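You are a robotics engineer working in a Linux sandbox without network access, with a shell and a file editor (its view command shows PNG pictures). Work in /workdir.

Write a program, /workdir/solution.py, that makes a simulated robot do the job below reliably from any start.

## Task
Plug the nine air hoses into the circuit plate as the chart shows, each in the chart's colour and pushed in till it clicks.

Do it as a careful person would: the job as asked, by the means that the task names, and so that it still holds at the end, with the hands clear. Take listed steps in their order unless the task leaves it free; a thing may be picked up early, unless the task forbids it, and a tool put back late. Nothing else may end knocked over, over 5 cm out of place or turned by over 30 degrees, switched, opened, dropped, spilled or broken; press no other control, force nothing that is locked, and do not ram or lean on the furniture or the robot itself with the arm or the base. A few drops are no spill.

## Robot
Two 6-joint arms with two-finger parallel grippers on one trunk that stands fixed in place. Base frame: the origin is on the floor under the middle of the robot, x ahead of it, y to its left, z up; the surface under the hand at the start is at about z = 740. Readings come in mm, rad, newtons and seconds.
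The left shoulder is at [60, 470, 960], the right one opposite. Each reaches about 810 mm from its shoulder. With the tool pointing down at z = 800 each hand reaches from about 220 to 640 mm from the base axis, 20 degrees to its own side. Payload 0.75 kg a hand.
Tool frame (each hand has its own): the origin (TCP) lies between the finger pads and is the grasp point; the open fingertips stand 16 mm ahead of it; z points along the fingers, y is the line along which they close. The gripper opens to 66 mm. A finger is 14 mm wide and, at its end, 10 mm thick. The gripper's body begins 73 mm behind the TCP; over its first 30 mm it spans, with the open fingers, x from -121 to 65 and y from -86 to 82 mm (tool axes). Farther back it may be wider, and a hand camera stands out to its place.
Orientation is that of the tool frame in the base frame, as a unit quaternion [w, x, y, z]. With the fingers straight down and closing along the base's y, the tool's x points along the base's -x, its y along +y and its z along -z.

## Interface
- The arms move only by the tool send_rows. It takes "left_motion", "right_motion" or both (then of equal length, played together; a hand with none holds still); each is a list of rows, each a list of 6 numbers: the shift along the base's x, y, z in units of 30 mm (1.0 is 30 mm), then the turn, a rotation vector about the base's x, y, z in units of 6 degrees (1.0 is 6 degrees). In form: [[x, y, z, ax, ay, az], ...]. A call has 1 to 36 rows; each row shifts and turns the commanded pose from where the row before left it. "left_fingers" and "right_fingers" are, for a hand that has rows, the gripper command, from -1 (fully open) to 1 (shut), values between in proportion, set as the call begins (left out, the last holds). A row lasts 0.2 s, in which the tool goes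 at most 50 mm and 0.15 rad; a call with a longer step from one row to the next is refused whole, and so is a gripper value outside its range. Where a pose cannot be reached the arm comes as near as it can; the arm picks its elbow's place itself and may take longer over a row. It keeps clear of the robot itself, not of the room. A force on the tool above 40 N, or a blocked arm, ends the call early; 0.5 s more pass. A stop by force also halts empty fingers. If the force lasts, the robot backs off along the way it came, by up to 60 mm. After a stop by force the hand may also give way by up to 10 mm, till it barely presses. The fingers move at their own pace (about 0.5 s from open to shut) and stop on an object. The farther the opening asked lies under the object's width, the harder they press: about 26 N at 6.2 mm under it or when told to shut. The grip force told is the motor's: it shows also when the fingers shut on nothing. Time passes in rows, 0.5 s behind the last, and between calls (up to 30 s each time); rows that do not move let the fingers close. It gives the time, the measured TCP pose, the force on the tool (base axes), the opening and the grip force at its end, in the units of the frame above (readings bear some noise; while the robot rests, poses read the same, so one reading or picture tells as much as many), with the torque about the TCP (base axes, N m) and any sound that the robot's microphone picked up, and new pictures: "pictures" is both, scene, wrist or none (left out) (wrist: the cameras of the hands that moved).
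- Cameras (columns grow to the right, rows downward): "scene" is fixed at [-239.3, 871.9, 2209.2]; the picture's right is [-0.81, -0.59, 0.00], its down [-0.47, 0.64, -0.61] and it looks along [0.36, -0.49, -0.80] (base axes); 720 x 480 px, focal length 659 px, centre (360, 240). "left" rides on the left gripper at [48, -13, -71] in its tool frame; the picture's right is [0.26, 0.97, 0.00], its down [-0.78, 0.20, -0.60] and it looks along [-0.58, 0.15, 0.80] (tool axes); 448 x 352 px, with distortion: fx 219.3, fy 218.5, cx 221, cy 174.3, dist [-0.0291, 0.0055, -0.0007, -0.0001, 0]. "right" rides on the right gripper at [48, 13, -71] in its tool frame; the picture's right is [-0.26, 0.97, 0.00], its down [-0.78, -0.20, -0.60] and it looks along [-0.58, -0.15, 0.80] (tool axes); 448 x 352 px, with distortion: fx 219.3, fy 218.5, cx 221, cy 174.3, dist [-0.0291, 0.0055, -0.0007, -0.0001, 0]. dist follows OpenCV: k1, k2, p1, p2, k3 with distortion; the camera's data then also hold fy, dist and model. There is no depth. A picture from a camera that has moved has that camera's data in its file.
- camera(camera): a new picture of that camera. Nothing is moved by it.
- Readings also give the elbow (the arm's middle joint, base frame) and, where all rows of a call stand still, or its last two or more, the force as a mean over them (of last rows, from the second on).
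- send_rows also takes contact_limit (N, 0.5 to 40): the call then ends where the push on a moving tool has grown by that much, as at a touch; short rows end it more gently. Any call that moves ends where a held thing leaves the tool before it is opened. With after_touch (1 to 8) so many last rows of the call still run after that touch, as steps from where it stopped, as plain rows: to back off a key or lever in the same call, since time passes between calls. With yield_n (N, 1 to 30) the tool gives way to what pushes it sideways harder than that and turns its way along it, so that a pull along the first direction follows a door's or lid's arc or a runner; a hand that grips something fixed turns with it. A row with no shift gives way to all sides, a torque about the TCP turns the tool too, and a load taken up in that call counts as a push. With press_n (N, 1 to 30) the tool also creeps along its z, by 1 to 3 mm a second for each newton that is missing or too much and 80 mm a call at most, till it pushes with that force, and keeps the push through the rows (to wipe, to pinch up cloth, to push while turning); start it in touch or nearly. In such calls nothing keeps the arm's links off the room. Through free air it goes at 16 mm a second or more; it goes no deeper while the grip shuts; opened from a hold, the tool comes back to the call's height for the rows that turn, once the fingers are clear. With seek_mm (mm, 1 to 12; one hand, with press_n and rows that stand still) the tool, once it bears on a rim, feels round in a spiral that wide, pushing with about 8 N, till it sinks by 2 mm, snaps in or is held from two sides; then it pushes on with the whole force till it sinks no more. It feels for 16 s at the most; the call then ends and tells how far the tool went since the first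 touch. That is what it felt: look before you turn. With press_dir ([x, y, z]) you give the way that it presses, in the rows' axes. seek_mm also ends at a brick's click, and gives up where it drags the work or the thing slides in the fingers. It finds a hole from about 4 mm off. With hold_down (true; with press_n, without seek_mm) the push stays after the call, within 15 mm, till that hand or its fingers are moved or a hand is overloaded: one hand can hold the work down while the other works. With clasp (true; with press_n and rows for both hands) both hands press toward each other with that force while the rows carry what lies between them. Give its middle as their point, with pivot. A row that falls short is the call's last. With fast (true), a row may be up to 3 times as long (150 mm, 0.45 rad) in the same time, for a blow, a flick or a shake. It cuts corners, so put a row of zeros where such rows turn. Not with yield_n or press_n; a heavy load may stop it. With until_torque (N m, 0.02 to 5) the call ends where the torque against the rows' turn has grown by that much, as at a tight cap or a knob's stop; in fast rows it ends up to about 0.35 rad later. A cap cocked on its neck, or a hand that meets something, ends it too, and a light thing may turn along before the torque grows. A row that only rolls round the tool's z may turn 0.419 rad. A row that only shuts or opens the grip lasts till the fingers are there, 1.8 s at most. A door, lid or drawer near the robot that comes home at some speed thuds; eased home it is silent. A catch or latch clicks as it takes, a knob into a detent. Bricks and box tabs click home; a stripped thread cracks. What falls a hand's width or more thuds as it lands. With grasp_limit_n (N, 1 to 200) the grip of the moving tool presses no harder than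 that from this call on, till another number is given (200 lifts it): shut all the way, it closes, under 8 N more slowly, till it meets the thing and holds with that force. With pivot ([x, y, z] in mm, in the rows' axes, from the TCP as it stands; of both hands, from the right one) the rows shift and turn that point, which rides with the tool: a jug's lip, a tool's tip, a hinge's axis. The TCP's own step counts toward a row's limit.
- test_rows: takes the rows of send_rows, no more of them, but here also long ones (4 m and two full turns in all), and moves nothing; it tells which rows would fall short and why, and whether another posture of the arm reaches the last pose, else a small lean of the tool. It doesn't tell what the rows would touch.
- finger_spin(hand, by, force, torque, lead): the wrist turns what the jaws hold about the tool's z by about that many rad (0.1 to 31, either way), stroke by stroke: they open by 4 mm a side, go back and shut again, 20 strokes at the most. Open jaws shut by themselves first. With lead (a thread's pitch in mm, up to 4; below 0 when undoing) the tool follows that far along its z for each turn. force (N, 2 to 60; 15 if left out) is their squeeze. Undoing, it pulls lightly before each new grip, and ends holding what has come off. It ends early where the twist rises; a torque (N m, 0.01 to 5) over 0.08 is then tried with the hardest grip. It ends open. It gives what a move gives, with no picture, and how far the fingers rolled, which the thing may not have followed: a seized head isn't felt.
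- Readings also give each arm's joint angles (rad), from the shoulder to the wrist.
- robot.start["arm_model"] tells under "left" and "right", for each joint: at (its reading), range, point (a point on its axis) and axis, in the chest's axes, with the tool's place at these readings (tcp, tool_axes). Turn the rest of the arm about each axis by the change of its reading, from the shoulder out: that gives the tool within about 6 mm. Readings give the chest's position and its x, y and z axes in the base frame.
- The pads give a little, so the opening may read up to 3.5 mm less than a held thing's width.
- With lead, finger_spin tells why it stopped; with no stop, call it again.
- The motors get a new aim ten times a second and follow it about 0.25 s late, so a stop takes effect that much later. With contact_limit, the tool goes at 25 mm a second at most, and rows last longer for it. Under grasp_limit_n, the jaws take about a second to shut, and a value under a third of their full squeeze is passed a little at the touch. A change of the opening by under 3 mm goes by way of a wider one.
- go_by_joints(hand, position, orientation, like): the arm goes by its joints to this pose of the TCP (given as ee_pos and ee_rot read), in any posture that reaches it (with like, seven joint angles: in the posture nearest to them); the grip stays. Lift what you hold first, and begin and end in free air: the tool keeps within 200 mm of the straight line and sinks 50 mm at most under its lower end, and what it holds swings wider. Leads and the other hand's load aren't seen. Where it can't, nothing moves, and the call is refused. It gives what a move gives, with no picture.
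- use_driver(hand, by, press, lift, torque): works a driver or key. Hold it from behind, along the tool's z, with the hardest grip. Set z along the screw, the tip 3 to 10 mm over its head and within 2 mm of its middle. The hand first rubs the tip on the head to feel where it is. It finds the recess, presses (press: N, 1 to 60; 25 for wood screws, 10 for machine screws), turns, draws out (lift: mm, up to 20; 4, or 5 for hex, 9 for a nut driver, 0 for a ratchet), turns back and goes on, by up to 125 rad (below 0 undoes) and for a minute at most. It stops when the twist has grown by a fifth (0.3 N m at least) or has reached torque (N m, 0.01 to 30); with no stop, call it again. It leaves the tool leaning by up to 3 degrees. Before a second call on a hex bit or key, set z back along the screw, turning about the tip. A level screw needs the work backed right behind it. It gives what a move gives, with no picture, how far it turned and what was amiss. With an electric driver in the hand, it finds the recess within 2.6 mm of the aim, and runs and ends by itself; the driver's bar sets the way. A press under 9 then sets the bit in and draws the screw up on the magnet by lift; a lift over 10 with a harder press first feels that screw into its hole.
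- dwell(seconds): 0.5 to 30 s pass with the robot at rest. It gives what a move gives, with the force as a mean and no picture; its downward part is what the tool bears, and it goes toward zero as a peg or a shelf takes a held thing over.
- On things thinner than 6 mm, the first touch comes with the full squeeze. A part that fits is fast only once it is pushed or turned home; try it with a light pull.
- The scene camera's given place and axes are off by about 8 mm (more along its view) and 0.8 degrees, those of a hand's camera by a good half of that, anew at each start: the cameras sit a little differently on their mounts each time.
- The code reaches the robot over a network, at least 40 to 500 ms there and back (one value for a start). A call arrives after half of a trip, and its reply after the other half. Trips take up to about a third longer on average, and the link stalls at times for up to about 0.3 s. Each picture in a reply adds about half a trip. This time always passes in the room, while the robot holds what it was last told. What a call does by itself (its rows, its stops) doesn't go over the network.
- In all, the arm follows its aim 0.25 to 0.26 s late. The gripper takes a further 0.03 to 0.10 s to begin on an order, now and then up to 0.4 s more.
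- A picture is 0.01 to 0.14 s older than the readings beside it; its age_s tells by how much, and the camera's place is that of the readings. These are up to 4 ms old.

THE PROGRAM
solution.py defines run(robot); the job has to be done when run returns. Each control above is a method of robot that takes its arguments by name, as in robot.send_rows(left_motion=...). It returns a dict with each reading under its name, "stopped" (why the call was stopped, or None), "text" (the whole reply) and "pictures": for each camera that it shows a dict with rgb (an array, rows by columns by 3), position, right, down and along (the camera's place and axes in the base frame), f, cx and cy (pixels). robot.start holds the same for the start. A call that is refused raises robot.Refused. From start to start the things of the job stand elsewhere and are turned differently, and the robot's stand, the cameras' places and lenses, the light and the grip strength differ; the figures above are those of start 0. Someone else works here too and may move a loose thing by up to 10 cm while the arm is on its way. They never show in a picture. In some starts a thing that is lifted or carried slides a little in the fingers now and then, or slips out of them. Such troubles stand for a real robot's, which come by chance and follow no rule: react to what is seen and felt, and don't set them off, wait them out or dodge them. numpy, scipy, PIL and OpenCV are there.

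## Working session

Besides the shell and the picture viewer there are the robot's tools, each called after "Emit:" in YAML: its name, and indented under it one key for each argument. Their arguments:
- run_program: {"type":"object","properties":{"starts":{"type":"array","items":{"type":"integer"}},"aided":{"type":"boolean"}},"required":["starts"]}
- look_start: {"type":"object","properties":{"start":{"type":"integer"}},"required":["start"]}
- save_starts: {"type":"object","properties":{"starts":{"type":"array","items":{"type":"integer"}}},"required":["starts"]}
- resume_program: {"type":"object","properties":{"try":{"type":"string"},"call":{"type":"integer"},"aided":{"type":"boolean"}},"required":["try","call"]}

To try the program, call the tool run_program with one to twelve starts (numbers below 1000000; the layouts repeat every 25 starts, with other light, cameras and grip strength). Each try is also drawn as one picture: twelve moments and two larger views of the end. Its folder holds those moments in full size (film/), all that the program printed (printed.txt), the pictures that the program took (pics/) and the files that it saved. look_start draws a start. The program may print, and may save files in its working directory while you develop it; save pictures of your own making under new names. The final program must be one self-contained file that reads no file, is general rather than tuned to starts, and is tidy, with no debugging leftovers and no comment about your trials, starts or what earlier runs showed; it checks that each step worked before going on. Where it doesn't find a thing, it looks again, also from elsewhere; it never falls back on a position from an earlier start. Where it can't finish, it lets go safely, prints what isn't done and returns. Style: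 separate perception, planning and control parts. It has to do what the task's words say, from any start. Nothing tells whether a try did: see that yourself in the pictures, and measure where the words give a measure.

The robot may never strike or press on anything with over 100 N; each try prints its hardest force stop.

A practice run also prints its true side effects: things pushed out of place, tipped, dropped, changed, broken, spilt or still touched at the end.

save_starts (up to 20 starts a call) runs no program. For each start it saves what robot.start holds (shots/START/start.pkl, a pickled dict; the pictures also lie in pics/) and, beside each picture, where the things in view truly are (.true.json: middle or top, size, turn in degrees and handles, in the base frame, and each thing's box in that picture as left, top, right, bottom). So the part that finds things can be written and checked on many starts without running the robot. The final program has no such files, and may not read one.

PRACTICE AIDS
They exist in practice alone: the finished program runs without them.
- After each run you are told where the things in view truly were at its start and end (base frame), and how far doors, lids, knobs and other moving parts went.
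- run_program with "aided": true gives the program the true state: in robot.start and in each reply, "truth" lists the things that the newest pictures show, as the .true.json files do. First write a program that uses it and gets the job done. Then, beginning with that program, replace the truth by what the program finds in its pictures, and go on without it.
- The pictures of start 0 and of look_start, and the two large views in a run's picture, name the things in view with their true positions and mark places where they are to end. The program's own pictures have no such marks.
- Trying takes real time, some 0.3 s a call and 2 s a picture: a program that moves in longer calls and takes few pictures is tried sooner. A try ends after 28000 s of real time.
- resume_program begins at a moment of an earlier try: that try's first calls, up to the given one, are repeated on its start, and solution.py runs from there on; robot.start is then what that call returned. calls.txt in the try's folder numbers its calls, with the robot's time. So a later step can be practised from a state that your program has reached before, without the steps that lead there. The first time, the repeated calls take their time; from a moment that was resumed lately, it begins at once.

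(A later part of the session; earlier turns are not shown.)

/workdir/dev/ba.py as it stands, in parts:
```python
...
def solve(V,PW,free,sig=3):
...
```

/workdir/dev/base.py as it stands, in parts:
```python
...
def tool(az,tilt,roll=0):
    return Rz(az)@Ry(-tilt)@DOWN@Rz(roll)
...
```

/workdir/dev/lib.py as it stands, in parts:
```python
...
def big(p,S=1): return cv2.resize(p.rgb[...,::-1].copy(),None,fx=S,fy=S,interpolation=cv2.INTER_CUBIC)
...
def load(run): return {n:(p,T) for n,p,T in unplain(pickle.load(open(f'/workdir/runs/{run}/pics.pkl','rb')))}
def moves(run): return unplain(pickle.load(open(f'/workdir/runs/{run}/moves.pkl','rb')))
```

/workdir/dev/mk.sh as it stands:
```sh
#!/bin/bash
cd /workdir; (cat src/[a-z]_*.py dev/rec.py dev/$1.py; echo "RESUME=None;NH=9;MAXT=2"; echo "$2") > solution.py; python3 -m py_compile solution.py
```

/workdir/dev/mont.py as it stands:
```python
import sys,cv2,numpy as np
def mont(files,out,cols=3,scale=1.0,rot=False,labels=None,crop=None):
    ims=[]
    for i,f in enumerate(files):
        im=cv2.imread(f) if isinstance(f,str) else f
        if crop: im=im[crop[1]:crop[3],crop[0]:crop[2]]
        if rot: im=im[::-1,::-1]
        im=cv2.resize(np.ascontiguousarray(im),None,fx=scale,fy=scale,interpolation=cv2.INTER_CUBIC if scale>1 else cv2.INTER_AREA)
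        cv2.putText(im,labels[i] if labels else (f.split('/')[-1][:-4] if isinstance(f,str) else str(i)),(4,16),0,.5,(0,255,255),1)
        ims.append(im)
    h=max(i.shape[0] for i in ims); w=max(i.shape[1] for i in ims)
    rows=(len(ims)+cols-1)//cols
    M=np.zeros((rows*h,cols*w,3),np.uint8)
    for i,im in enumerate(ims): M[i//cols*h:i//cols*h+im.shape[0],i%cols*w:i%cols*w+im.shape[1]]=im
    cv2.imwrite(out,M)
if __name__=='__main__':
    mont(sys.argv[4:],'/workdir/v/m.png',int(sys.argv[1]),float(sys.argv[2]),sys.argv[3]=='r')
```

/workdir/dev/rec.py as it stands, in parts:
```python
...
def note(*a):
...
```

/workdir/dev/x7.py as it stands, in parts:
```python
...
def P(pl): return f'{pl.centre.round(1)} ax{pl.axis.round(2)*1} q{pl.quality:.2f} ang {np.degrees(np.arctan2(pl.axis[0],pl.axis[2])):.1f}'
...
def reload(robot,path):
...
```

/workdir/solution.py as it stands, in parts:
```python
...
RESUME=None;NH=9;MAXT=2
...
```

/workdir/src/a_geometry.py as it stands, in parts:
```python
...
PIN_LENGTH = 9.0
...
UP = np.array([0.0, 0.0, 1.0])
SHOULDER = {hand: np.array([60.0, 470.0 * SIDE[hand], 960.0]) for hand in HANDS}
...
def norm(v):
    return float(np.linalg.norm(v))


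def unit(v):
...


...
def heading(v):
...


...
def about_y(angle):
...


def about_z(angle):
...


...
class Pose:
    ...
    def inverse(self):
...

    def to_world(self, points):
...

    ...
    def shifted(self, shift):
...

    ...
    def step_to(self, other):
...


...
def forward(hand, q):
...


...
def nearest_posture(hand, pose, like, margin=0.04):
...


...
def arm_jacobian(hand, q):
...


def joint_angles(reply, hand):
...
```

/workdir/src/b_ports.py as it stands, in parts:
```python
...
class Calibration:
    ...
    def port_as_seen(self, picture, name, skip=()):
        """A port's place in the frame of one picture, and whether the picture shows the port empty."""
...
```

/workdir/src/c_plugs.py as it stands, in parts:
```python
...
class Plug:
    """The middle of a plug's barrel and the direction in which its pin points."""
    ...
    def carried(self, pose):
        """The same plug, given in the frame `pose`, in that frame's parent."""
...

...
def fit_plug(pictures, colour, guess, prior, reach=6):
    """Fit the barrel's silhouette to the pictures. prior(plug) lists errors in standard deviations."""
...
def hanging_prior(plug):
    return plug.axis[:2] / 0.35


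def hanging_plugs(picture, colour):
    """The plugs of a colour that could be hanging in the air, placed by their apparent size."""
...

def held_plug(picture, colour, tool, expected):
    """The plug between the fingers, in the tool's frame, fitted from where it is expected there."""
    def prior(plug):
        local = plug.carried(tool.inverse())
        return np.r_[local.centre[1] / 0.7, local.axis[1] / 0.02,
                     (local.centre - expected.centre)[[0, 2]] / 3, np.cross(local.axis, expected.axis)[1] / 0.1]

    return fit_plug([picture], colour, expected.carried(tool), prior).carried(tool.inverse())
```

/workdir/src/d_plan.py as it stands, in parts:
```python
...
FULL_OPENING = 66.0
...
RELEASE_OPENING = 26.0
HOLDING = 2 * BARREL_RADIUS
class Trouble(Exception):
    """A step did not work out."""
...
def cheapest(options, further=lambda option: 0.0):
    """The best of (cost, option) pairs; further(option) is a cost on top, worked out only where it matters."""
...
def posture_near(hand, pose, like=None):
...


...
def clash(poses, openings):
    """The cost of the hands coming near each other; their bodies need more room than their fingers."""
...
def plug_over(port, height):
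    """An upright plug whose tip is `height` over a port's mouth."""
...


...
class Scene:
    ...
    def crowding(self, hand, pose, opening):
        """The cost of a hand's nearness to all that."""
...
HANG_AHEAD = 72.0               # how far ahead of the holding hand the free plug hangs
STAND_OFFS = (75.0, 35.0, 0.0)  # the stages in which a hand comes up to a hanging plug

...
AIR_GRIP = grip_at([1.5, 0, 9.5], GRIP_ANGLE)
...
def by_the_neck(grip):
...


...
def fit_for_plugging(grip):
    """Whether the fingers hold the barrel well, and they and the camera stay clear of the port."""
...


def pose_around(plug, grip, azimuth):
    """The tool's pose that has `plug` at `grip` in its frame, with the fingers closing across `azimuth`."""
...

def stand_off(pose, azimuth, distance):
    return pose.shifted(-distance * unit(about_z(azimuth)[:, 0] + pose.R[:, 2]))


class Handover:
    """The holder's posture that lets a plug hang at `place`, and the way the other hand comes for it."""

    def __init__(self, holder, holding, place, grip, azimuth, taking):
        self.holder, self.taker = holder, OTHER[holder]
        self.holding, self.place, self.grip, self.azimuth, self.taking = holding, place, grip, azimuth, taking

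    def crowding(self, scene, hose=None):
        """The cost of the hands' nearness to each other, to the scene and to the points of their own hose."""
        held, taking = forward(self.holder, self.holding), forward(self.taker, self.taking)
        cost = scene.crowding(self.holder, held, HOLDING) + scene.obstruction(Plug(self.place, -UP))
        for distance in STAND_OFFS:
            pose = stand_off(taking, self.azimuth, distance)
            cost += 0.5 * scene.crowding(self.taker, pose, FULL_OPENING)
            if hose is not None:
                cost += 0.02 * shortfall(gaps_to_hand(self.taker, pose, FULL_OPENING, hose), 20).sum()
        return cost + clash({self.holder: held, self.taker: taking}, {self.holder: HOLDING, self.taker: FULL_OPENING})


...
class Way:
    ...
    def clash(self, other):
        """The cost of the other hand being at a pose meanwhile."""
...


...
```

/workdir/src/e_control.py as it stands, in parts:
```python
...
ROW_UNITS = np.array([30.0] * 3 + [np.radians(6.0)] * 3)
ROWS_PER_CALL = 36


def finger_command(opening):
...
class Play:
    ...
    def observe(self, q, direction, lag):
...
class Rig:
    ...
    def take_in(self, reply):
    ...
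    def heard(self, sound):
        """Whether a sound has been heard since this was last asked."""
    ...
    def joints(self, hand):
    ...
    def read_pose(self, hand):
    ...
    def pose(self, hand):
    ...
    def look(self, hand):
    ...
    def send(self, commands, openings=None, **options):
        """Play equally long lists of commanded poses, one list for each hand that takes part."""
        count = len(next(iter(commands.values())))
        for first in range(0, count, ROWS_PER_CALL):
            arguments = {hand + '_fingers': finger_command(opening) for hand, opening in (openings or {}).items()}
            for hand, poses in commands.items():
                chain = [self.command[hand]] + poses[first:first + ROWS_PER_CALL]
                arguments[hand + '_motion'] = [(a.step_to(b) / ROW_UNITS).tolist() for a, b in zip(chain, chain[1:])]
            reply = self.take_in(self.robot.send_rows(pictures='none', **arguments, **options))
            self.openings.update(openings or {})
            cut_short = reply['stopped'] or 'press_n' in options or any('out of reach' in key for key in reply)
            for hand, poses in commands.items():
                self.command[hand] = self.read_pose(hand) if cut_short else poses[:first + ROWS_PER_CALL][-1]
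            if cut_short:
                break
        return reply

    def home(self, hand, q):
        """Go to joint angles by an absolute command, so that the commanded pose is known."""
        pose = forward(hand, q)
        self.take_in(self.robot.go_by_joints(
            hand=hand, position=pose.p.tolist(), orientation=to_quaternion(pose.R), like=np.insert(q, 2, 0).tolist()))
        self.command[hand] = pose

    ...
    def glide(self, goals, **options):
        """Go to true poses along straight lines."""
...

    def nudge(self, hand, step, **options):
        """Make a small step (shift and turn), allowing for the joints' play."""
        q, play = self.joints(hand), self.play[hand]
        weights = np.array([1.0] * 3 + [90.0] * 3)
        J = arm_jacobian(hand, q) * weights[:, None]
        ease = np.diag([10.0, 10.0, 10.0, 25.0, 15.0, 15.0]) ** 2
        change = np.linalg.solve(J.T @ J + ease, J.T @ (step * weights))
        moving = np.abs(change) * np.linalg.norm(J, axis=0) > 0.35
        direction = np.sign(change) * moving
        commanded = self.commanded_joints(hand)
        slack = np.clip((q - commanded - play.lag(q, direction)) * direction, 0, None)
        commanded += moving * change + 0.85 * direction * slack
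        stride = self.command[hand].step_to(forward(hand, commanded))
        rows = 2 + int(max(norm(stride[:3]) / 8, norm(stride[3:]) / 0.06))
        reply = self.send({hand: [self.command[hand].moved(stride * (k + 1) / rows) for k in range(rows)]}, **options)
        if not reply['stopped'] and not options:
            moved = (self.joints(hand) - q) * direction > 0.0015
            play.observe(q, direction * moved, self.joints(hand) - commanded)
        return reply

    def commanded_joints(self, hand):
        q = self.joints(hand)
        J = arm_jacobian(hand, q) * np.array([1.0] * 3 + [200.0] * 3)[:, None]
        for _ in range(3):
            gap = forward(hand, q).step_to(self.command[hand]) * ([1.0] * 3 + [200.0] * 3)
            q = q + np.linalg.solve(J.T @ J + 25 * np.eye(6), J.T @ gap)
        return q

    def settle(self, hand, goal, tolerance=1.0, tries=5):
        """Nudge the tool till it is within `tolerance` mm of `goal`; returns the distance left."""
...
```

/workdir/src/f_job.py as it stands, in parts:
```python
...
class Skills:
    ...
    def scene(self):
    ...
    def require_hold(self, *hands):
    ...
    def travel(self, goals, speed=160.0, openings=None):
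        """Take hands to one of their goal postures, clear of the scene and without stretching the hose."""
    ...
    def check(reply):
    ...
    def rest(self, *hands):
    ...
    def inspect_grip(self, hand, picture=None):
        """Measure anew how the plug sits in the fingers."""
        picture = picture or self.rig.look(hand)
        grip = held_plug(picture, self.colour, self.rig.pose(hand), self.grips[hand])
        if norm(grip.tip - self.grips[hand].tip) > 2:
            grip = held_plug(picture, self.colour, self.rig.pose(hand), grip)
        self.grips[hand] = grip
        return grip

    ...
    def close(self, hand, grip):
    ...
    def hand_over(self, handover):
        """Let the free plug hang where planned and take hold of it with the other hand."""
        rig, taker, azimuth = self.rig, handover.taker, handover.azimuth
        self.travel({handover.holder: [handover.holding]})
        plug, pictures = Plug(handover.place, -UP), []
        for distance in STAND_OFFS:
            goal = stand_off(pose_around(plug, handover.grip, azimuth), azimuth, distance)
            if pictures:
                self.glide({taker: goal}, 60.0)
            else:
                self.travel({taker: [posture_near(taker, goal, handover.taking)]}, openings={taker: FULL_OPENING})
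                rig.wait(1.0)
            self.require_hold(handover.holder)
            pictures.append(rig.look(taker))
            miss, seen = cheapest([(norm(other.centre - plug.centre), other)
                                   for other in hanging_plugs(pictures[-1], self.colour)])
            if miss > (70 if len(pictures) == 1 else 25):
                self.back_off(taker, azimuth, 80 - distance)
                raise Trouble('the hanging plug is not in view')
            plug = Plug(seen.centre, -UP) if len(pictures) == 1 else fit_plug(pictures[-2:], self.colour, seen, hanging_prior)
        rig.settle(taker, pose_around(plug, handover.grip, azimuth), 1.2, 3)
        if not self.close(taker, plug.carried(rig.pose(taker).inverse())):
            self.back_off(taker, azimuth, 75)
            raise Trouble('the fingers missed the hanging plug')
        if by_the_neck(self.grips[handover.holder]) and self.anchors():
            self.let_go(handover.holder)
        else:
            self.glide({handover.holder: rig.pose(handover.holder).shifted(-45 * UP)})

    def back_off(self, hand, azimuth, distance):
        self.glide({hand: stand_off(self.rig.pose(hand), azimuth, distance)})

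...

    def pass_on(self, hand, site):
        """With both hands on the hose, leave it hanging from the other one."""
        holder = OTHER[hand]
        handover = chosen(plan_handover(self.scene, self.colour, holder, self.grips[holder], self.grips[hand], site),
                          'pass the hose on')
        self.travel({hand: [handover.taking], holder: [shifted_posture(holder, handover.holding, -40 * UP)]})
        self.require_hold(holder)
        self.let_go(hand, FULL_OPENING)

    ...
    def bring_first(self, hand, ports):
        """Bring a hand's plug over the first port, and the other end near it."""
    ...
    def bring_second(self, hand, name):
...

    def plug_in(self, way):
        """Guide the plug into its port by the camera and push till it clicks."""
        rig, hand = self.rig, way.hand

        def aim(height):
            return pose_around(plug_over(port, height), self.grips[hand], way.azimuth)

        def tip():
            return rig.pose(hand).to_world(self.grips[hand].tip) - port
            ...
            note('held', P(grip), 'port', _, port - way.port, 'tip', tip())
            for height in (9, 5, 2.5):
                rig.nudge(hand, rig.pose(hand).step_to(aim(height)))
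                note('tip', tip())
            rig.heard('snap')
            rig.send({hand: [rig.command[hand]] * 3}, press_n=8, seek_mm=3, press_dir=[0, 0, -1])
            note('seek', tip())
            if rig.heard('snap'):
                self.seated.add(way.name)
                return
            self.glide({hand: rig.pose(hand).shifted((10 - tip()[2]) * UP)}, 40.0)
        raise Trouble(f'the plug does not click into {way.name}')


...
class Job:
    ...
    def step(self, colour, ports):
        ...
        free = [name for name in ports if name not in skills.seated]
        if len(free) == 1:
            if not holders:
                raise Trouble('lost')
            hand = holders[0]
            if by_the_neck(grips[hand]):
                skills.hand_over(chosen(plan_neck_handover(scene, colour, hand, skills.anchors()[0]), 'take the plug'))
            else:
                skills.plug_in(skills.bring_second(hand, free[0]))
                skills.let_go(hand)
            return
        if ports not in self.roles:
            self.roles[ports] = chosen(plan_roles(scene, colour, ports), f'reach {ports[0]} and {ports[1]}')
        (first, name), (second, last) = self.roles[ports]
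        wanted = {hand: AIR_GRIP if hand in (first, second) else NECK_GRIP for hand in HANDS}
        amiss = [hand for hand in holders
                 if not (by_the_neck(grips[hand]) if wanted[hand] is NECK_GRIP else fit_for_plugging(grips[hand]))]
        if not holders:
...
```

```bash
cd /workdir; export OMP_NUM_THREADS=1 OPENBLAS_NUM_THREADS=1; cat > dev/t24.py <<'E'
exec(open('/workdir/dev/lib.py').read())
from scipy.optimize import least_squares
np.set_printoptions(precision=3)
def J_(h,q): J=arm_jacobian(h,q); J[:3]/=1000; return J
S=[]
h='left'; S.append([(J_(h,joint_angles(o,h)),nearest_posture(h,T,joint_angles(o,h))-joint_angles(o,h),np.r_[o[h+'_ft_force'],o[h+'_moment']]) for n,hh,T,o,k in moves('016_start0') if hh==h and n>8])
for s in (8,20):
  L=pickle.load(open(f'runs/007_start{s}/log.pkl','rb')); h='right'
  for k in range(3): S.append([(J_(h,joint_angles(o,h)),qc-joint_angles(o,h),np.r_[o[h+'_ft_force'],o[h+'_moment']]) for qc,o in L[51*k:51*k+51]])
for E in S:
    def res(x):
        K=x[:6]; z=x[6:12]*1e-3; lam=np.diag([x[12]**2]*3+[x[13]**2]*3); r=[]
        for J,lag,W in E:
            Wm=np.linalg.solve(J@J.T+lam,J@(-K*(lag-z))); r.append((Wm-W)/[.7,.7,.7,.05,.05,.05])
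        return np.r_[np.ravel(r),x[6:12]/10]
    r=least_squares(res,[100,150,150,30,30,7,0,-8,-5,0,0,0,.01,1.],loss='soft_l1'); print(r.x.round(2),np.std(r.fun))
E
python3 dev/t24.py
```

```text
[100.04 150.   150.23  30.22  30.56   7.13  -0.22  -6.74  -3.94   0.19   0.07   0.11  -0.     2.4 ] 3.7781527531026553
[ 82.39  38.19 113.72 -39.49 213.92  62.4    2.36 -17.68  -7.85   5.49  -2.02  -4.7   -0.     4.92] 2.1180938172559176
[ 28.12 145.36 138.32  97.35 258.88  85.07  -7.57 -16.06  -7.09   4.06  -0.37  -2.33   0.16   3.01] 1.7597843150534325
[ 31.51 151.89 226.18  75.22 187.82  48.8   -0.19  -7.79  -7.77   0.33  -0.37   1.31  -0.23   2.81] 1.6893594760364388
[ 76.39  31.53  78.89   8.06 202.81  76.49   2.25 -28.47 -12.87  -4.92  -1.83  -0.37   0.     2.44] 2.5710078808927554
[ 11.17  88.01  42.68  28.25 208.64  52.04  -3.61 -16.7   -4.88  21.53  -1.01  -7.72   0.     2.52] 1.94737891722533
[ 27.41  90.66 152.31  56.01  67.57  25.09  -1.18  -8.96  -7.07   1.44   2.73  -3.51  -0.05   2.79] 2.024691380844297
```

```bash
cd /workdir; python3 - <<'E'
s=open('src/e_control.py').read()
a=s.index("    def nudge(self"); b=s.index("    def commanded_joints")
s=s[:a]+'''    def joint_step(self, hand, step):
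        """The joints' changes for a small step of the tool (shift and turn), and the direction of each."""
        weights = np.array([1.0] * 3 + [90.0] * 3)
        J = arm_jacobian(hand, self.joints(hand)) * weights[:, None]
        ease = np.diag([10.0, 10.0, 10.0, 25.0, 15.0, 15.0]) ** 2
        change = np.linalg.solve(J.T @ J + ease, J.T @ (step * weights))
        moving = np.abs(change) * np.linalg.norm(J, axis=0) > 0.35
        return change * moving, np.sign(change) * moving

    def nudge(self, hand, step):
        """Make a small step, allowing for the joints' play."""
        q, play = self.joints(hand), self.play[hand]
        change, direction = self.joint_step(hand, step)
        commanded = self.commanded_joints(hand)
        slack = np.clip((q - commanded - play.lag(q, direction)) * direction, 0, None)
        commanded += change + 0.85 * direction * slack
        stride = self.command[hand].step_to(forward(hand, commanded))
        rows = 2 + int(max(norm(stride[:3]) / 8, norm(stride[3:]) / 0.06))
        reply = self.send({hand: [self.command[hand].moved(stride * (k + 1) / rows) for k in range(rows)]})
        if not reply['stopped']:
            moved = (self.joints(hand) - q) * direction > 0.0015
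            play.observe(q, direction * moved, self.joints(hand) - commanded)
        return reply

    def exert(self, hand, shift, forces):
        """Command a small shift and, on top of it, what the soft joints need to exert one force after the other."""
        q = self.joints(hand)
        change, direction = self.joint_step(hand, np.r_[shift, 0, 0, 0])
        unloaded, levers = q + change - self.play[hand].lag(q, direction), arm_jacobian(hand, q)[:3]
        poses = [self.command[hand]]
        for force in forces:
            stride = poses[-1].step_to(forward(hand, unloaded + force @ levers / JOINT_STIFFNESS))
            rows = 2 + int(max(norm(stride[:3]) / 8, norm(stride[3:]) / 0.06))
            poses += [poses[-1].moved(stride * (k + 1) / rows) for k in range(rows)]
        return self.send({hand: poses[1:]})

'''+s[b:]
s=s.replace("ROWS_PER_CALL = 36\n","ROWS_PER_CALL = 36\nJOINT_STIFFNESS = 1000 * np.array([200.0, 250.0, 230.0, 120.0, 180.0, 15.0])    # N mm per rad\n")
open('src/e_control.py','w').write(s)
E
cat > dev/x8.py <<'E'
def go(robot):
    job=reload(robot,RESUME); sk=job.skills; rig=sk.rig; (h,a),(_,b)=list(job.roles.values())[-1]
    way=sk.bring_first(h,(a,b)); port=way.port; r=unit(np.r_[(port-SHOULDER[h])[:2],0]); B=np.array([r,np.cross(UP,r),UP]); out=[]
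    def tip(): return B@(rig.pose(h).to_world(sk.grips[h].tip)-port)
    def say(*a): note(*a,'tip',tip(),'F',B@rig.force(h))
    for off in OFFS:
        aim=lambda z: pose_around(plug_over(port+B.T@np.r_[off,0],z),sk.grips[h],way.azimuth)
        sk.glide({h:aim(22)},60.); pic=rig.look(h); g=sk.inspect_grip(h,pic); port,ok=rig.calibration.port_as_seen(pic,a); say('=====',off,P(g))
        if not fit_for_plugging(g): break
        for z in (12,7,3,1): rig.nudge(h,rig.pose(h).step_to(aim(z))); say(z)
        rig.heard('snap'); last=99; res='no'
        for k,F in enumerate((3,5,8,11,14,14)):
            stuck=last-tip()[2]<.7; last=tip()[2]
            fs=[-F*UP+s*6*r for s in ((1,-1,0) if stuck else (0,))]
            rig.exert(h,-2*UP,fs); say('push',F,stuck)
            if rig.heard('snap'): res='snap'; break
            if k>=3 and tip()[2]>-2 or tip()[2]<-12: break
        out.append((off,res,k,tip().round(1)))
        note('held',P(held_plug(rig.look(h),'red',rig.pose(h),g)))
        rig.exert(h,UP*1.5,[0*UP]); say('relax')
        for F in (3,6,9,12,15,18,21):
            if tip()[2]>2: break
            rig.exert(h,UP*2,[F*UP]); say('pull',F)
        if tip()[2]<2: break
    for o in out: print(o)
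E
dev/mk.sh x7 "$(cat dev/x8.py)
RESUME='015_start8/cp_51.pkl'; OFFS=[(0,0),(1.5,0),(-1.5,0),(0,1.5),(0,-1.5),(2.5,0),(-2.5,0)]"
```

```text
(no output)
```

Emit:
resume_program:
  try: "015_start8"
  call: 51

```text
start 8: the program ran to its end; ended at 156 s after 47 calls; force stops 0; side effects: air red3 a is still touched; air red3 b is still touched; picture: runs/017_start8/film.png
truly, at the start (base frame, mm): air hose middle [547.0, 321.0, 743.0]; hose plug middle [402.0, 328.0, 747.0], turned -93.0 degrees; hose plug middle [692.0, 313.0, 747.0], turned -93.0 degrees; air hose middle [501.0, 274.0, 743.0]; hose plug middle [356.0, 290.0, 747.0], turned -96.0 degrees; hose plug middle [645.0, 258.0, 747.0], turned -96.0 degrees; air hose middle [490.0, 232.0, 743.0]; hose plug middle [346.0, 246.0, 747.0], turned -96.0 degrees; hose plug middle [635.0, 218.0, 747.0], turned -96.0 degrees; air hose middle [464.0, 198.0, 743.0]; hose plug middle [344.0, 212.0, 747.0], turned -97.0 degrees; hose plug middle [583.0, 184.0, 747.0], turned -97.0 degrees; air hose middle [460.0, 145.0, 743.0]; hose plug middle [340.0, 153.0, 747.0], turned -94.0 degrees; hose plug middle [580.0, 137.0, 747.0], turned -94.0 degrees; air hose middle [452.0, -356.0, 743.0]
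truly, at the end (base frame, mm): air hose middle [547.0, 321.0, 743.0]; hose plug middle [402.0, 328.0, 747.0], turned -93.0 degrees; hose plug middle [692.0, 313.0, 747.0], turned -93.0 degrees; air hose middle [501.0, 274.0, 743.0]; hose plug middle [356.0, 290.0, 747.0], turned -96.0 degrees; hose plug middle [645.0, 258.0, 747.0], turned -96.0 degrees; air hose middle [490.0, 232.0, 743.0]; hose plug middle [346.0, 246.0, 747.0], turned -96.0 degrees; hose plug middle [635.0, 218.0, 747.0], turned -96.0 degrees; air hose middle [464.0, 198.0, 743.0]; hose plug middle [344.0, 212.0, 747.0], turned -97.0 degrees; hose plug middle [583.0, 184.0, 747.0], turned -97.0 degrees; air hose middle [460.0, 145.0, 743.0]; hose plug middle [340.0, 153.0, 747.0], turned -94.0 degrees; hose plug middle [580.0, 137.0, 747.0], turned -94.0 degrees; air hose middle [452.0, -356.0, 743.0]
((0, 0), 'no', 3, array([ 3. , -0.1, -0.2]))
((1.5, 0), 'no', 3, array([ 4.6, -0.9, -0.1]))
((-1.5, 0), 'snap', 3, array([-1.4, -1.1, -8.9]))
```

```bash
cd /workdir; grep -E "#|heard" runs/017_start8/log.txt | sed -E "s/^[0-9]+ send.*('heard.*)/\1/" | cut -c1-150
```

```text
   # >> bring_first right ('A2', 'C1')
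   # ===== (0, 0) [-1.   1.2 12.3] ax[0.82 0.   0.58] q0.83 ang 54.8 tip [ 0.41 -1.49 23.49] F [-7.1  1.2  3.7]
   # 12 tip [-0.24  0.86 10.93] F [-8.81  0.98  2.4 ]
   # 7 tip [ 0.4  -0.04  7.07] F [-9.63  1.58  3.5 ]
   # 3 tip [-0.29 -0.34  2.19] F [-8.34  0.19  3.3 ]
   # 1 tip [1.5  0.32 1.71] F [-9.34  1.71  3.4 ]
   # push 3 False tip [1.29 0.32 0.09] F [-5.79  0.37  6.4 ]
   # push 5 False tip [1.84 0.23 0.01] F [-5.13  0.84  8.9 ]
   # push 8 True tip [ 2.65  0.13 -0.11] F [-3.13 -0.44 12.3 ]
   # push 11 True tip [ 2.96 -0.06 -0.18] F [ 0.18 -0.93 13.9 ]
   # held [-1.1  0.7 12.2] ax[0.82 0.01 0.58] q0.96 ang 54.6
   # relax tip [1.36 0.26 0.29] F [11.28 -1.15 -7.2 ]
   # pull 3 tip [2.49 0.69 8.35] F [ 7.38 -1.35 -5.8 ]
   # ===== (1.5, 0) [-1.3  0.9 12.3] ax[ 0.81 -0.    0.59] q0.88 ang 54.1 tip [ 0.97  0.7  20.74] F [ 0.82  1.17 -5.  ]
   # 12 tip [ 2.1  -0.71 17.7 ] F [-8.01  1.59  3.3 ]
   # 7 tip [2.01 0.08 6.9 ] F [-7.17 -0.5   3.8 ]
   # 3 tip [1.04 0.05 3.18] F [-9.83  0.17  2.2 ]
   # 1 tip [ 2.53 -0.94  2.74] F [-6.15  0.17  2.4 ]
   # push 3 False tip [ 2.54 -1.07  0.42] F [-4.95  0.05  5.3 ]
   # push 5 False tip [ 3.09 -0.98  0.13] F [-6.44  0.04  9.  ]
   # push 8 True tip [ 3.72 -0.91 -0.01] F [-13.02   1.85  16.5 ]
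   # push 11 True tip [ 4.58 -0.9  -0.1 ] F [-12.88   0.08  19.4 ]
   # held [-1.   0.9 11.8] ax[0.84 0.   0.55] q0.90 ang 56.7
   # relax tip [2.46 0.34 1.31] F [ 8.02 -1.3  -4.3 ]
   # pull 3 tip [3.17 0.29 9.86] F [11.08 -0.65 -6.6 ]
   # ===== (-1.5, 0) [-1.2  0.6 12.1] ax[ 0.83 -0.    0.56] q0.83 ang 55.6 tip [-4.28  0.17 21.94] F [11.22 -0.93 -5.9 ]
   # 12 tip [-1.99 -0.61 12.37] F [-8.88  0.91  4.2 ]
   # 7 tip [-1.85  0.21  7.33] F [-7.79  1.65  3.3 ]
   # 3 tip [-1.28 -0.64  3.48] F [-9.36  1.43  3.7 ]
   # 1 tip [-0.68 -0.69  2.25] F [1.01 0.53 2.1 ]
   # push 3 False tip [-1.73 -0.96 -1.32] F [-6.26  1.02  6.6 ]
   # push 5 False tip [-1.7  -0.95 -3.74] F [-10.8    0.64  10.8 ]
   # push 8 False tip [-1.73 -0.88 -6.83] F [-3.55 -0.43 11.6 ]
'heard': 'snap'}
   # push 11 False tip [-1.37 -1.12 -8.88] F [-12.41   1.19  18.6 ]
   # held [-0.3  1.3 11.1] ax[0.86 0.02 0.5 ] q0.85 ang 59.9
   # relax tip [-1.9  -0.41 -8.66] F [ 14.54  -0.99 -11.  ]
   # pull 3 tip [-2.08 -0.35 -8.7 ] F [ 13.56   1.24 -12.4 ]
   # pull 6 tip [-1.87 -0.36 -8.57] F [ 13.65  -0.32 -14.4 ]
   # pull 9 tip [-1.92 -0.37 -7.86] F [ 14.19  -0.77 -17.4 ]
   # pull 12 tip [-1.75 -0.42 -7.68] F [ 12.14  -2.53 -18.6 ]
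   # pull 15 tip [-1.69 -0.35 -7.57] F [ 12.86  -2.27 -20.6 ]
   # pull 18 tip [-1.6  -0.46 -7.17] F [  9.83  -1.94 -22.8 ]
   # pull 21 tip [-1.61 -0.32 -6.78] F [  9.54  -2.07 -23.6 ]
   # real 126.92
```

```bash
cd /workdir; export OMP_NUM_THREADS=1 OPENBLAS_NUM_THREADS=1; cat > dev/t25.py <<'E'
exec(open('/workdir/dev/lib.py').read())
ims=[]
for run,ns,holder in (('015_start0',(41,43,45),'right'),('015_start0',(89,91,93),'right'),('015_start8',(41,43,45),'right')):
    Ps=load(run); T=Ps[ns[-1]][1]['left']; az=heading(T.R[:,2]); B=about_z(az)
    H=Ps[ns[-1]][1][holder]; Bh=about_z(heading(H.R[:,2]))
    for n in ns:
        p=Ps[n][0]; pl=min(hanging_plugs(p,'red'),key=lambda x:norm(x.centre-T.to_world(AIR_GRIP.centre)))
        print(run,n,'from holder',((pl.centre-H.p)@Bh).round(1),'tilt fwd,lat',np.degrees(pl.axis@B)[:2].round(1),round(pl.quality,2)); ims.append(big(p))
mont(ims,'v/m.png',3,1,True)
E
python3 dev/t25.py
```

```text
015_start0 41 from holder [  67.5   -7.  -175.7] tilt fwd,lat [-8.2 -2.3] 1.0
015_start0 43 from holder [  67.6   -6.8 -176.2] tilt fwd,lat [-8.4 -2.8] 0.98
015_start0 45 from holder [  67.2   -7.4 -175.9] tilt fwd,lat [-3.3 -2.1] 0.94
015_start0 89 from holder [  63.8   -3.1 -174.7] tilt fwd,lat [-4.7 -2.6] 1.0
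015_start0 91 from holder [  64.1   -2.9 -174.6] tilt fwd,lat [-4.6 -2.8] 1.0
015_start0 93 from holder [  64.9   -2.4 -174.4] tilt fwd,lat [ 4.5 -2. ] 0.96
015_start8 41 from holder [  70.7  -11.5 -172.9] tilt fwd,lat [-1.9 -1.1] 1.0
015_start8 43 from holder [  71.5  -11.1 -172. ] tilt fwd,lat [ 3.1 -0.3] 1.0
015_start8 45 from holder [  71.9  -10.2 -171.9] tilt fwd,lat [-4.3 -1.2] 1.0
```

View /workdir/v/m.png

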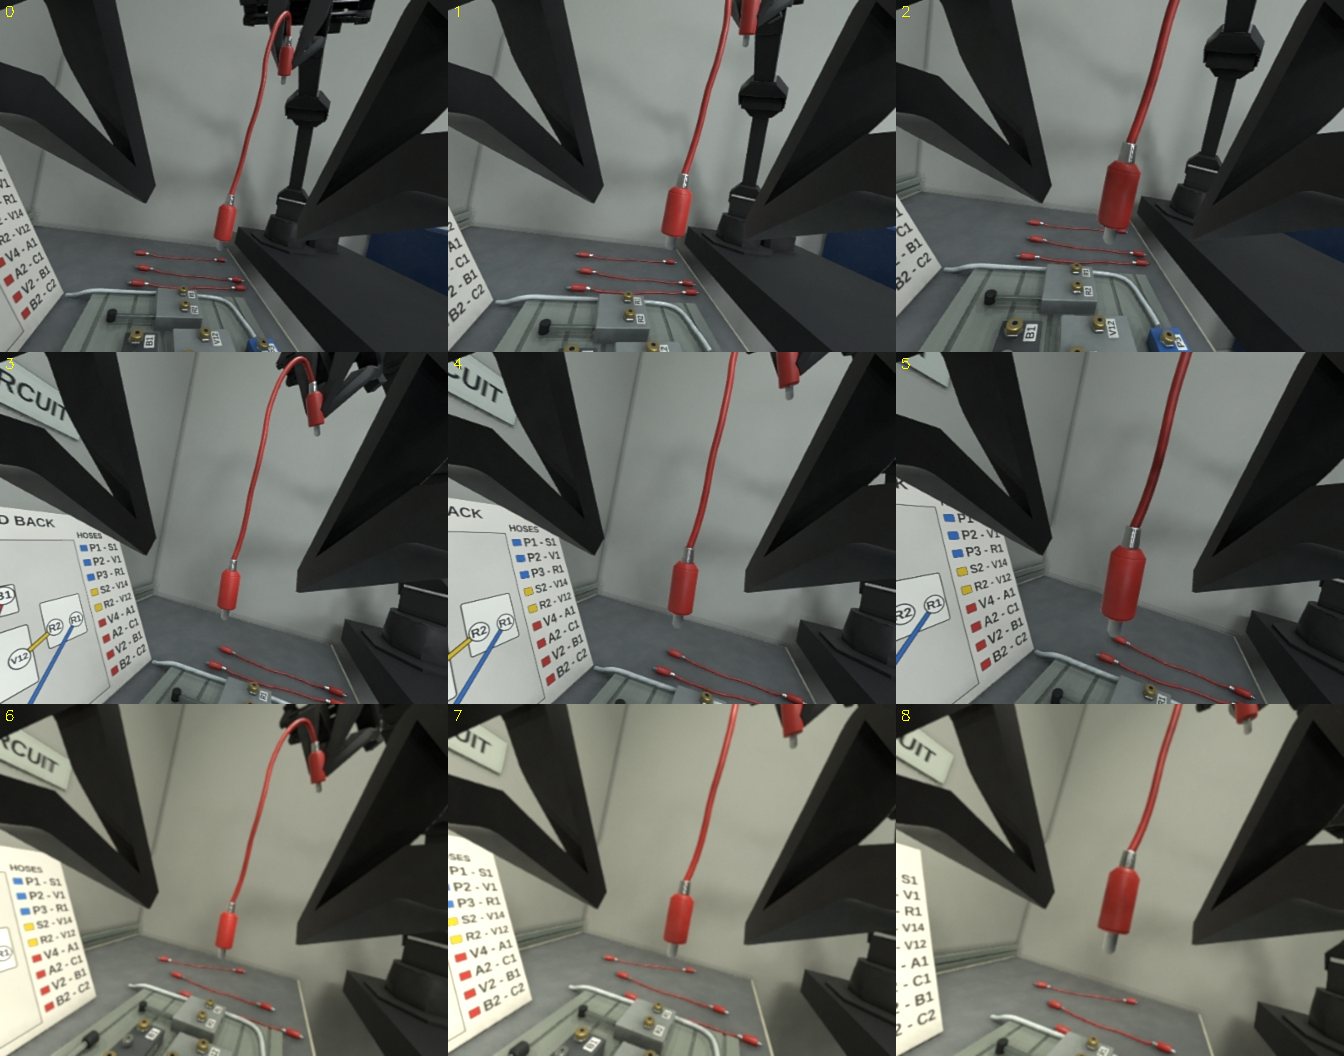

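```bash
cd /workdir; python3 - <<'E'
def sub(path,old,new,count=1):
    s=open(path).read(); assert old in s,(path,old); open(path,'w').write(s.replace(old,new) if count==0 else s.replace(old,new,count))
def between(path,a,b,new):
    s=open(path).read(); i=s.index(a); j=s.index(b,i) if b else len(s); open(path,'w').write(s[:i]+new+s[j:])
open('dev/ed.py','w').write('''def sub(path,old,new,count=1):
    path='/workdir/src/'+path if '/' not in path else path
    s=open(path).read(); assert old in s,(path,old); open(path,'w').write(s.replace(old,new) if count==0 else s.replace(old,new,count))
def between(path,a,b,new):
    path='/workdir/src/'+path if '/' not in path else path
    s=open(path).read(); i=s.index(a); j=s.index(b,i) if b else len(s); open(path,'w').write(s[:i]+new+s[j:])
C,D_,E_,F='c_plugs.py','d_plan.py','e_control.py','f_job.py'
''')
exec(open('dev/ed.py').read())
sub(C,"return plug.axis[:2] / 0.35","return plug.axis[:2] / 0.025")
between(C,"def held_plug",None,'''def held_plug(picture, colour, tool, expected):
    """The plug between the fingers, in the tool's frame, fitted from where it is expected there.

    The picture says little about a tilt towards the camera, so only a large one is believed.
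    """
    def fit(start, axis, spread):
        def prior(plug):
            local = plug.carried(tool.inverse())
            return np.r_[local.centre[1] / 0.7, local.axis[1] / 0.02,
                         (local.centre - start.centre)[[0, 2]] / 3, np.cross(local.axis, axis)[1] / spread]

        return fit_plug([picture], colour, start.carried(tool), prior).carried(tool.inverse())

    free = fit(expected, expected.axis, 0.1)
    if norm(free.tip - expected.tip) > 2:
        free = fit(free, free.axis, 0.1)
    tilt = np.cross(expected.axis, free.axis)[1]
    return fit(free, about_y(tilt ** 3 / (tilt ** 2 + 0.1 ** 2)) @ expected.axis, 0.008)
''')
sub(D_,"STAND_OFFS = (75.0, 35.0, 0.0)  # the stages in which a hand comes up to a hanging plug",
       "# The stages in which a hand comes up to a hanging plug: how far back it is along its fingers, and on the level.\nSTAND_OFFS = ((90, 10), (18, 18), (0, 0))")
between(D_,"def stand_off","class Handover",'''def stand_off(pose, stage):
    fingers = pose.R[:, 2]
    return pose.shifted(-stage[0] * fingers - stage[1] * unit(fingers * [1, 1, 0]))


''')
sub(D_,"""        for distance in STAND_OFFS:
            pose = stand_off(taking, self.azimuth, distance)
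            cost += 0.5 * scene.crowding(self.taker, pose, FULL_OPENING)
""","""        for stage in STAND_OFFS:
            pose = stand_off(taking, stage)
            cost += 0.5 * (scene.crowding(self.taker, pose, FULL_OPENING)
                           + clash({self.holder: held, self.taker: pose}, {self.holder: HOLDING, self.taker: FULL_OPENING}))
""")
sub(D_,"        return cost + clash({self.holder: held, self.taker: taking}, {self.holder: HOLDING, self.taker: FULL_OPENING})\n","        return cost\n")
open('src/d_plan.py','a').write('''

class HoleSearch:
    """Where a port's hole probably is, from where the camera puts it, given where the pin has met the rim."""

    STEP = 0.5

    def __init__(self, azimuth):
        marks = np.arange(-6, 6.1, self.STEP)
        ahead, aside = np.meshgrid(marks, marks)
        self.offsets = np.stack([ahead, aside, 0 * ahead], -1) @ about_z(azimuth).T
        spread = (ahead / 1.3) ** 2 + (aside / 0.8) ** 2
        self.belief = np.exp(-spread / 2) + 0.03 * np.exp(-spread / 12)

    def best(self):
        chance = ndimage.gaussian_filter(self.belief, 1.0 / self.STEP)
        return self.offsets[np.unravel_index(chance.argmax(), chance.shape)]

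    def missed(self, landing):
        distance = np.linalg.norm((self.offsets - landing)[..., :2], axis=-1)
        self.belief *= 1 - 0.95 / (1 + np.exp((distance - 1.8) / 0.3))
''')
between(E_,"        count = len(next(iter(commands.values())))","    def home(",'''        chains = {hand: [self.command[hand]] for hand in commands}
        for poses in zip(*commands.values()):
            steps = [chain[-1].step_to(pose) for chain, pose in zip(chains.values(), poses)]
            parts = 1 + int(max(max(norm(step[:3]) / 48, norm(step[3:]) / 0.145) for step in steps))
            for chain, step in zip(chains.values(), steps):
                chain += [chain[-1].moved(step * (k + 1) / parts) for k in range(parts)]
        fingers = {hand + '_fingers': finger_command(opening) for hand, opening in (openings or {}).items()}
        self.openings.update(openings or {})
        while True:
            rows = {hand + '_motion': [(a.step_to(b) / ROW_UNITS).tolist() for a, b in zip(chain[:ROWS_PER_CALL], chain[1:])]
                    for hand, chain in chains.items()}
            reply = self.take_in(self.robot.send_rows(pictures='none', **rows, **fingers, **options))
            cut_short = reply['stopped'] or any('out of reach' in key for key in reply)
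            chains = {hand: chain[ROWS_PER_CALL:] or chain[-1:] for hand, chain in chains.items()}
            for hand, chain in chains.items():
                self.command[hand] = self.read_pose(hand) if cut_short else chain[0]
            if cut_short or len(chain) == 1:
                return reply

''')
sub(F,"""        if norm(grip.tip - self.grips[hand].tip) > 2:
            grip = held_plug(picture, self.colour, self.rig.pose(hand), grip)
""","")
between(F,"        plug, pictures = Plug(handover.place","        if by_the_neck(self.grips[handover.holder]) and",'''        plug, pictures = Plug(handover.place, -UP), []
        for stage in STAND_OFFS:
            goal = stand_off(pose_around(plug, handover.grip, azimuth), stage)
            if pictures:
                self.glide({taker: goal})
            else:
                self.travel({taker: [posture_near(taker, goal, handover.taking)]}, openings={taker: FULL_OPENING})
            self.require_hold(handover.holder)
            pictures.append(rig.look(taker))
            miss, seen = cheapest([(norm(other.centre - plug.centre), other)
                                   for other in hanging_plugs(pictures[-1], self.colour)])
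            note('hanging', miss, seen and P(seen))
            if miss > (75 if len(pictures) == 1 else 25):
                self.withdraw(taker)
                raise Trouble('the hanging plug is not in view')
            plug = seen
        rig.settle(taker, pose_around(plug, handover.grip, azimuth), 1.5, 3)
        if not self.close(taker, plug.carried(rig.pose(taker).inverse())):
            self.withdraw(taker)
            raise Trouble('the fingers missed the hanging plug')
''')
between(F,"    def back_off","    def pass_on",'''    def withdraw(self, hand):
        """Draw the empty fingers back and go out of the way."""
        pose = self.rig.pose(hand)
        self.glide({hand: pose.shifted(-60 * pose.R[:, 2])})
        self.rest(hand)

    def let_go(self, hand, opening=RELEASE_OPENING):
        self.rig.fingers(hand, opening)
        self.grips[hand] = None
        self.withdraw(hand)

''')
between(F,"    def plug_in","\n# ====",'''    def tip(self, hand):
        return self.rig.pose(hand).to_world(self.grips[hand].tip)

    def plug_in(self, way):
        """Guide the plug to its port by the camera, feel for the hole and push till it clicks."""
        rig, hand, port, search = self.rig, way.hand, way.port, HoleSearch(way.azimuth)

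        def aim(height):
            return pose_around(plug_over(port + search.best(), height), self.grips[hand], way.azimuth)

        for attempt in range(9):
            if attempt % 3 == 0:
                self.glide({hand: aim(18)}, 60.0)
                self.require_hold(hand)
                picture = rig.look(hand)
                if not fit_for_plugging(self.inspect_grip(hand, picture)):
                    raise Trouble('the plug has shifted in the fingers')
                port, _ = rig.calibration.port_as_seen(picture, way.name, self.seated)
                note('held', P(self.grips[hand]), 'port', _, port - way.port)
            for height in (9, 4):
                self.check(rig.nudge(hand, rig.pose(hand).step_to(aim(height))))
            note('above', (self.tip(hand) - port) @ about_z(way.azimuth), 'for', search.best() @ about_z(way.azimuth))
            rig.heard('snap')
            rig.exert(hand, aim(-1.5).p - rig.pose(hand).p, [-2 * UP])
            landing = self.tip(hand) - port
            note('landing', landing @ about_z(way.azimuth))
            if self.push_home(hand, port):
                note('SEATED', way.name, hand, attempt, landing @ about_z(way.azimuth), (self.tip(hand) - port) @ about_z(way.azimuth))
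                self.seated.add(way.name)
                return
            search.missed(landing)
            self.draw_out(hand, port)
        raise Trouble(f'the plug does not click into {way.name}')

    def work(self, hand, shift, force, stuck):
        """Push or pull a plug along its pin; a stuck one is rocked to and fro meanwhile."""
        outward = unit((self.tip(hand) - SHOULDER[hand]) * [1, 1, 0])
        self.rig.exert(hand, shift * UP, [force * UP + sway * outward for sway in ((-6, 6, 0) if stuck else (0,))])
        self.require_hold(hand)

    def push_home(self, hand, port):
        """Push ever harder while the pin sinks into the port. True at the click, False if it bears on the rim."""
        stuck = False
        for force in (5, 8, 11, 13, 15, 17, 17):
            before, rocked = self.tip(hand)[2], stuck
            self.work(hand, -2.0, -force, stuck)
            offset = self.tip(hand) - port
            note('push', force, offset)
            if self.rig.heard('snap'):
                return True
            stuck = before - self.tip(hand)[2] < 0.7
            if rocked and stuck and offset[2] > -2.5 or offset[2] < -PIN_LENGTH - 4 or norm(offset[:2]) > 7:
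                break
        return False

    def draw_out(self, hand, port):
        """Lift a plug that has not clicked clear of its port."""
        for force in (3, 6, 9, 12, 12):
            self.work(hand, 6.0 if force == 3 else 3.0, force, force > 6)
            if self.tip(hand)[2] > port[2] + 4:
                return
        raise Trouble('the plug is stuck in its port')

''')
sub(F,"            skills.plug_in(skills.bring_second(hand, free[0]))\n                skills.let_go(hand)","            skills.plug_in(skills.bring_second(hand, free[0]))\n                skills.let_go(hand)")
sub(F,"""                self.seated.add(way.name)
                return
""","""                self.seated.add(way.name)
                rig.exert(hand, 0 * UP, [0 * UP])
                return
""")
E
dev/mk.sh x7 "MAXT=3"; cat > dev/lg.sh <<'E'
#!/bin/bash
# brief log
grep -E "${2:-TROUBLE|SEATED|Traceback|Error|stopped|reach|heard.: .(pop|thud)|real}" /workdir/runs/$1/log.txt | cut -c1-${3:-170}
E
chmod +x dev/lg.sh
```

```text
(no output)
```

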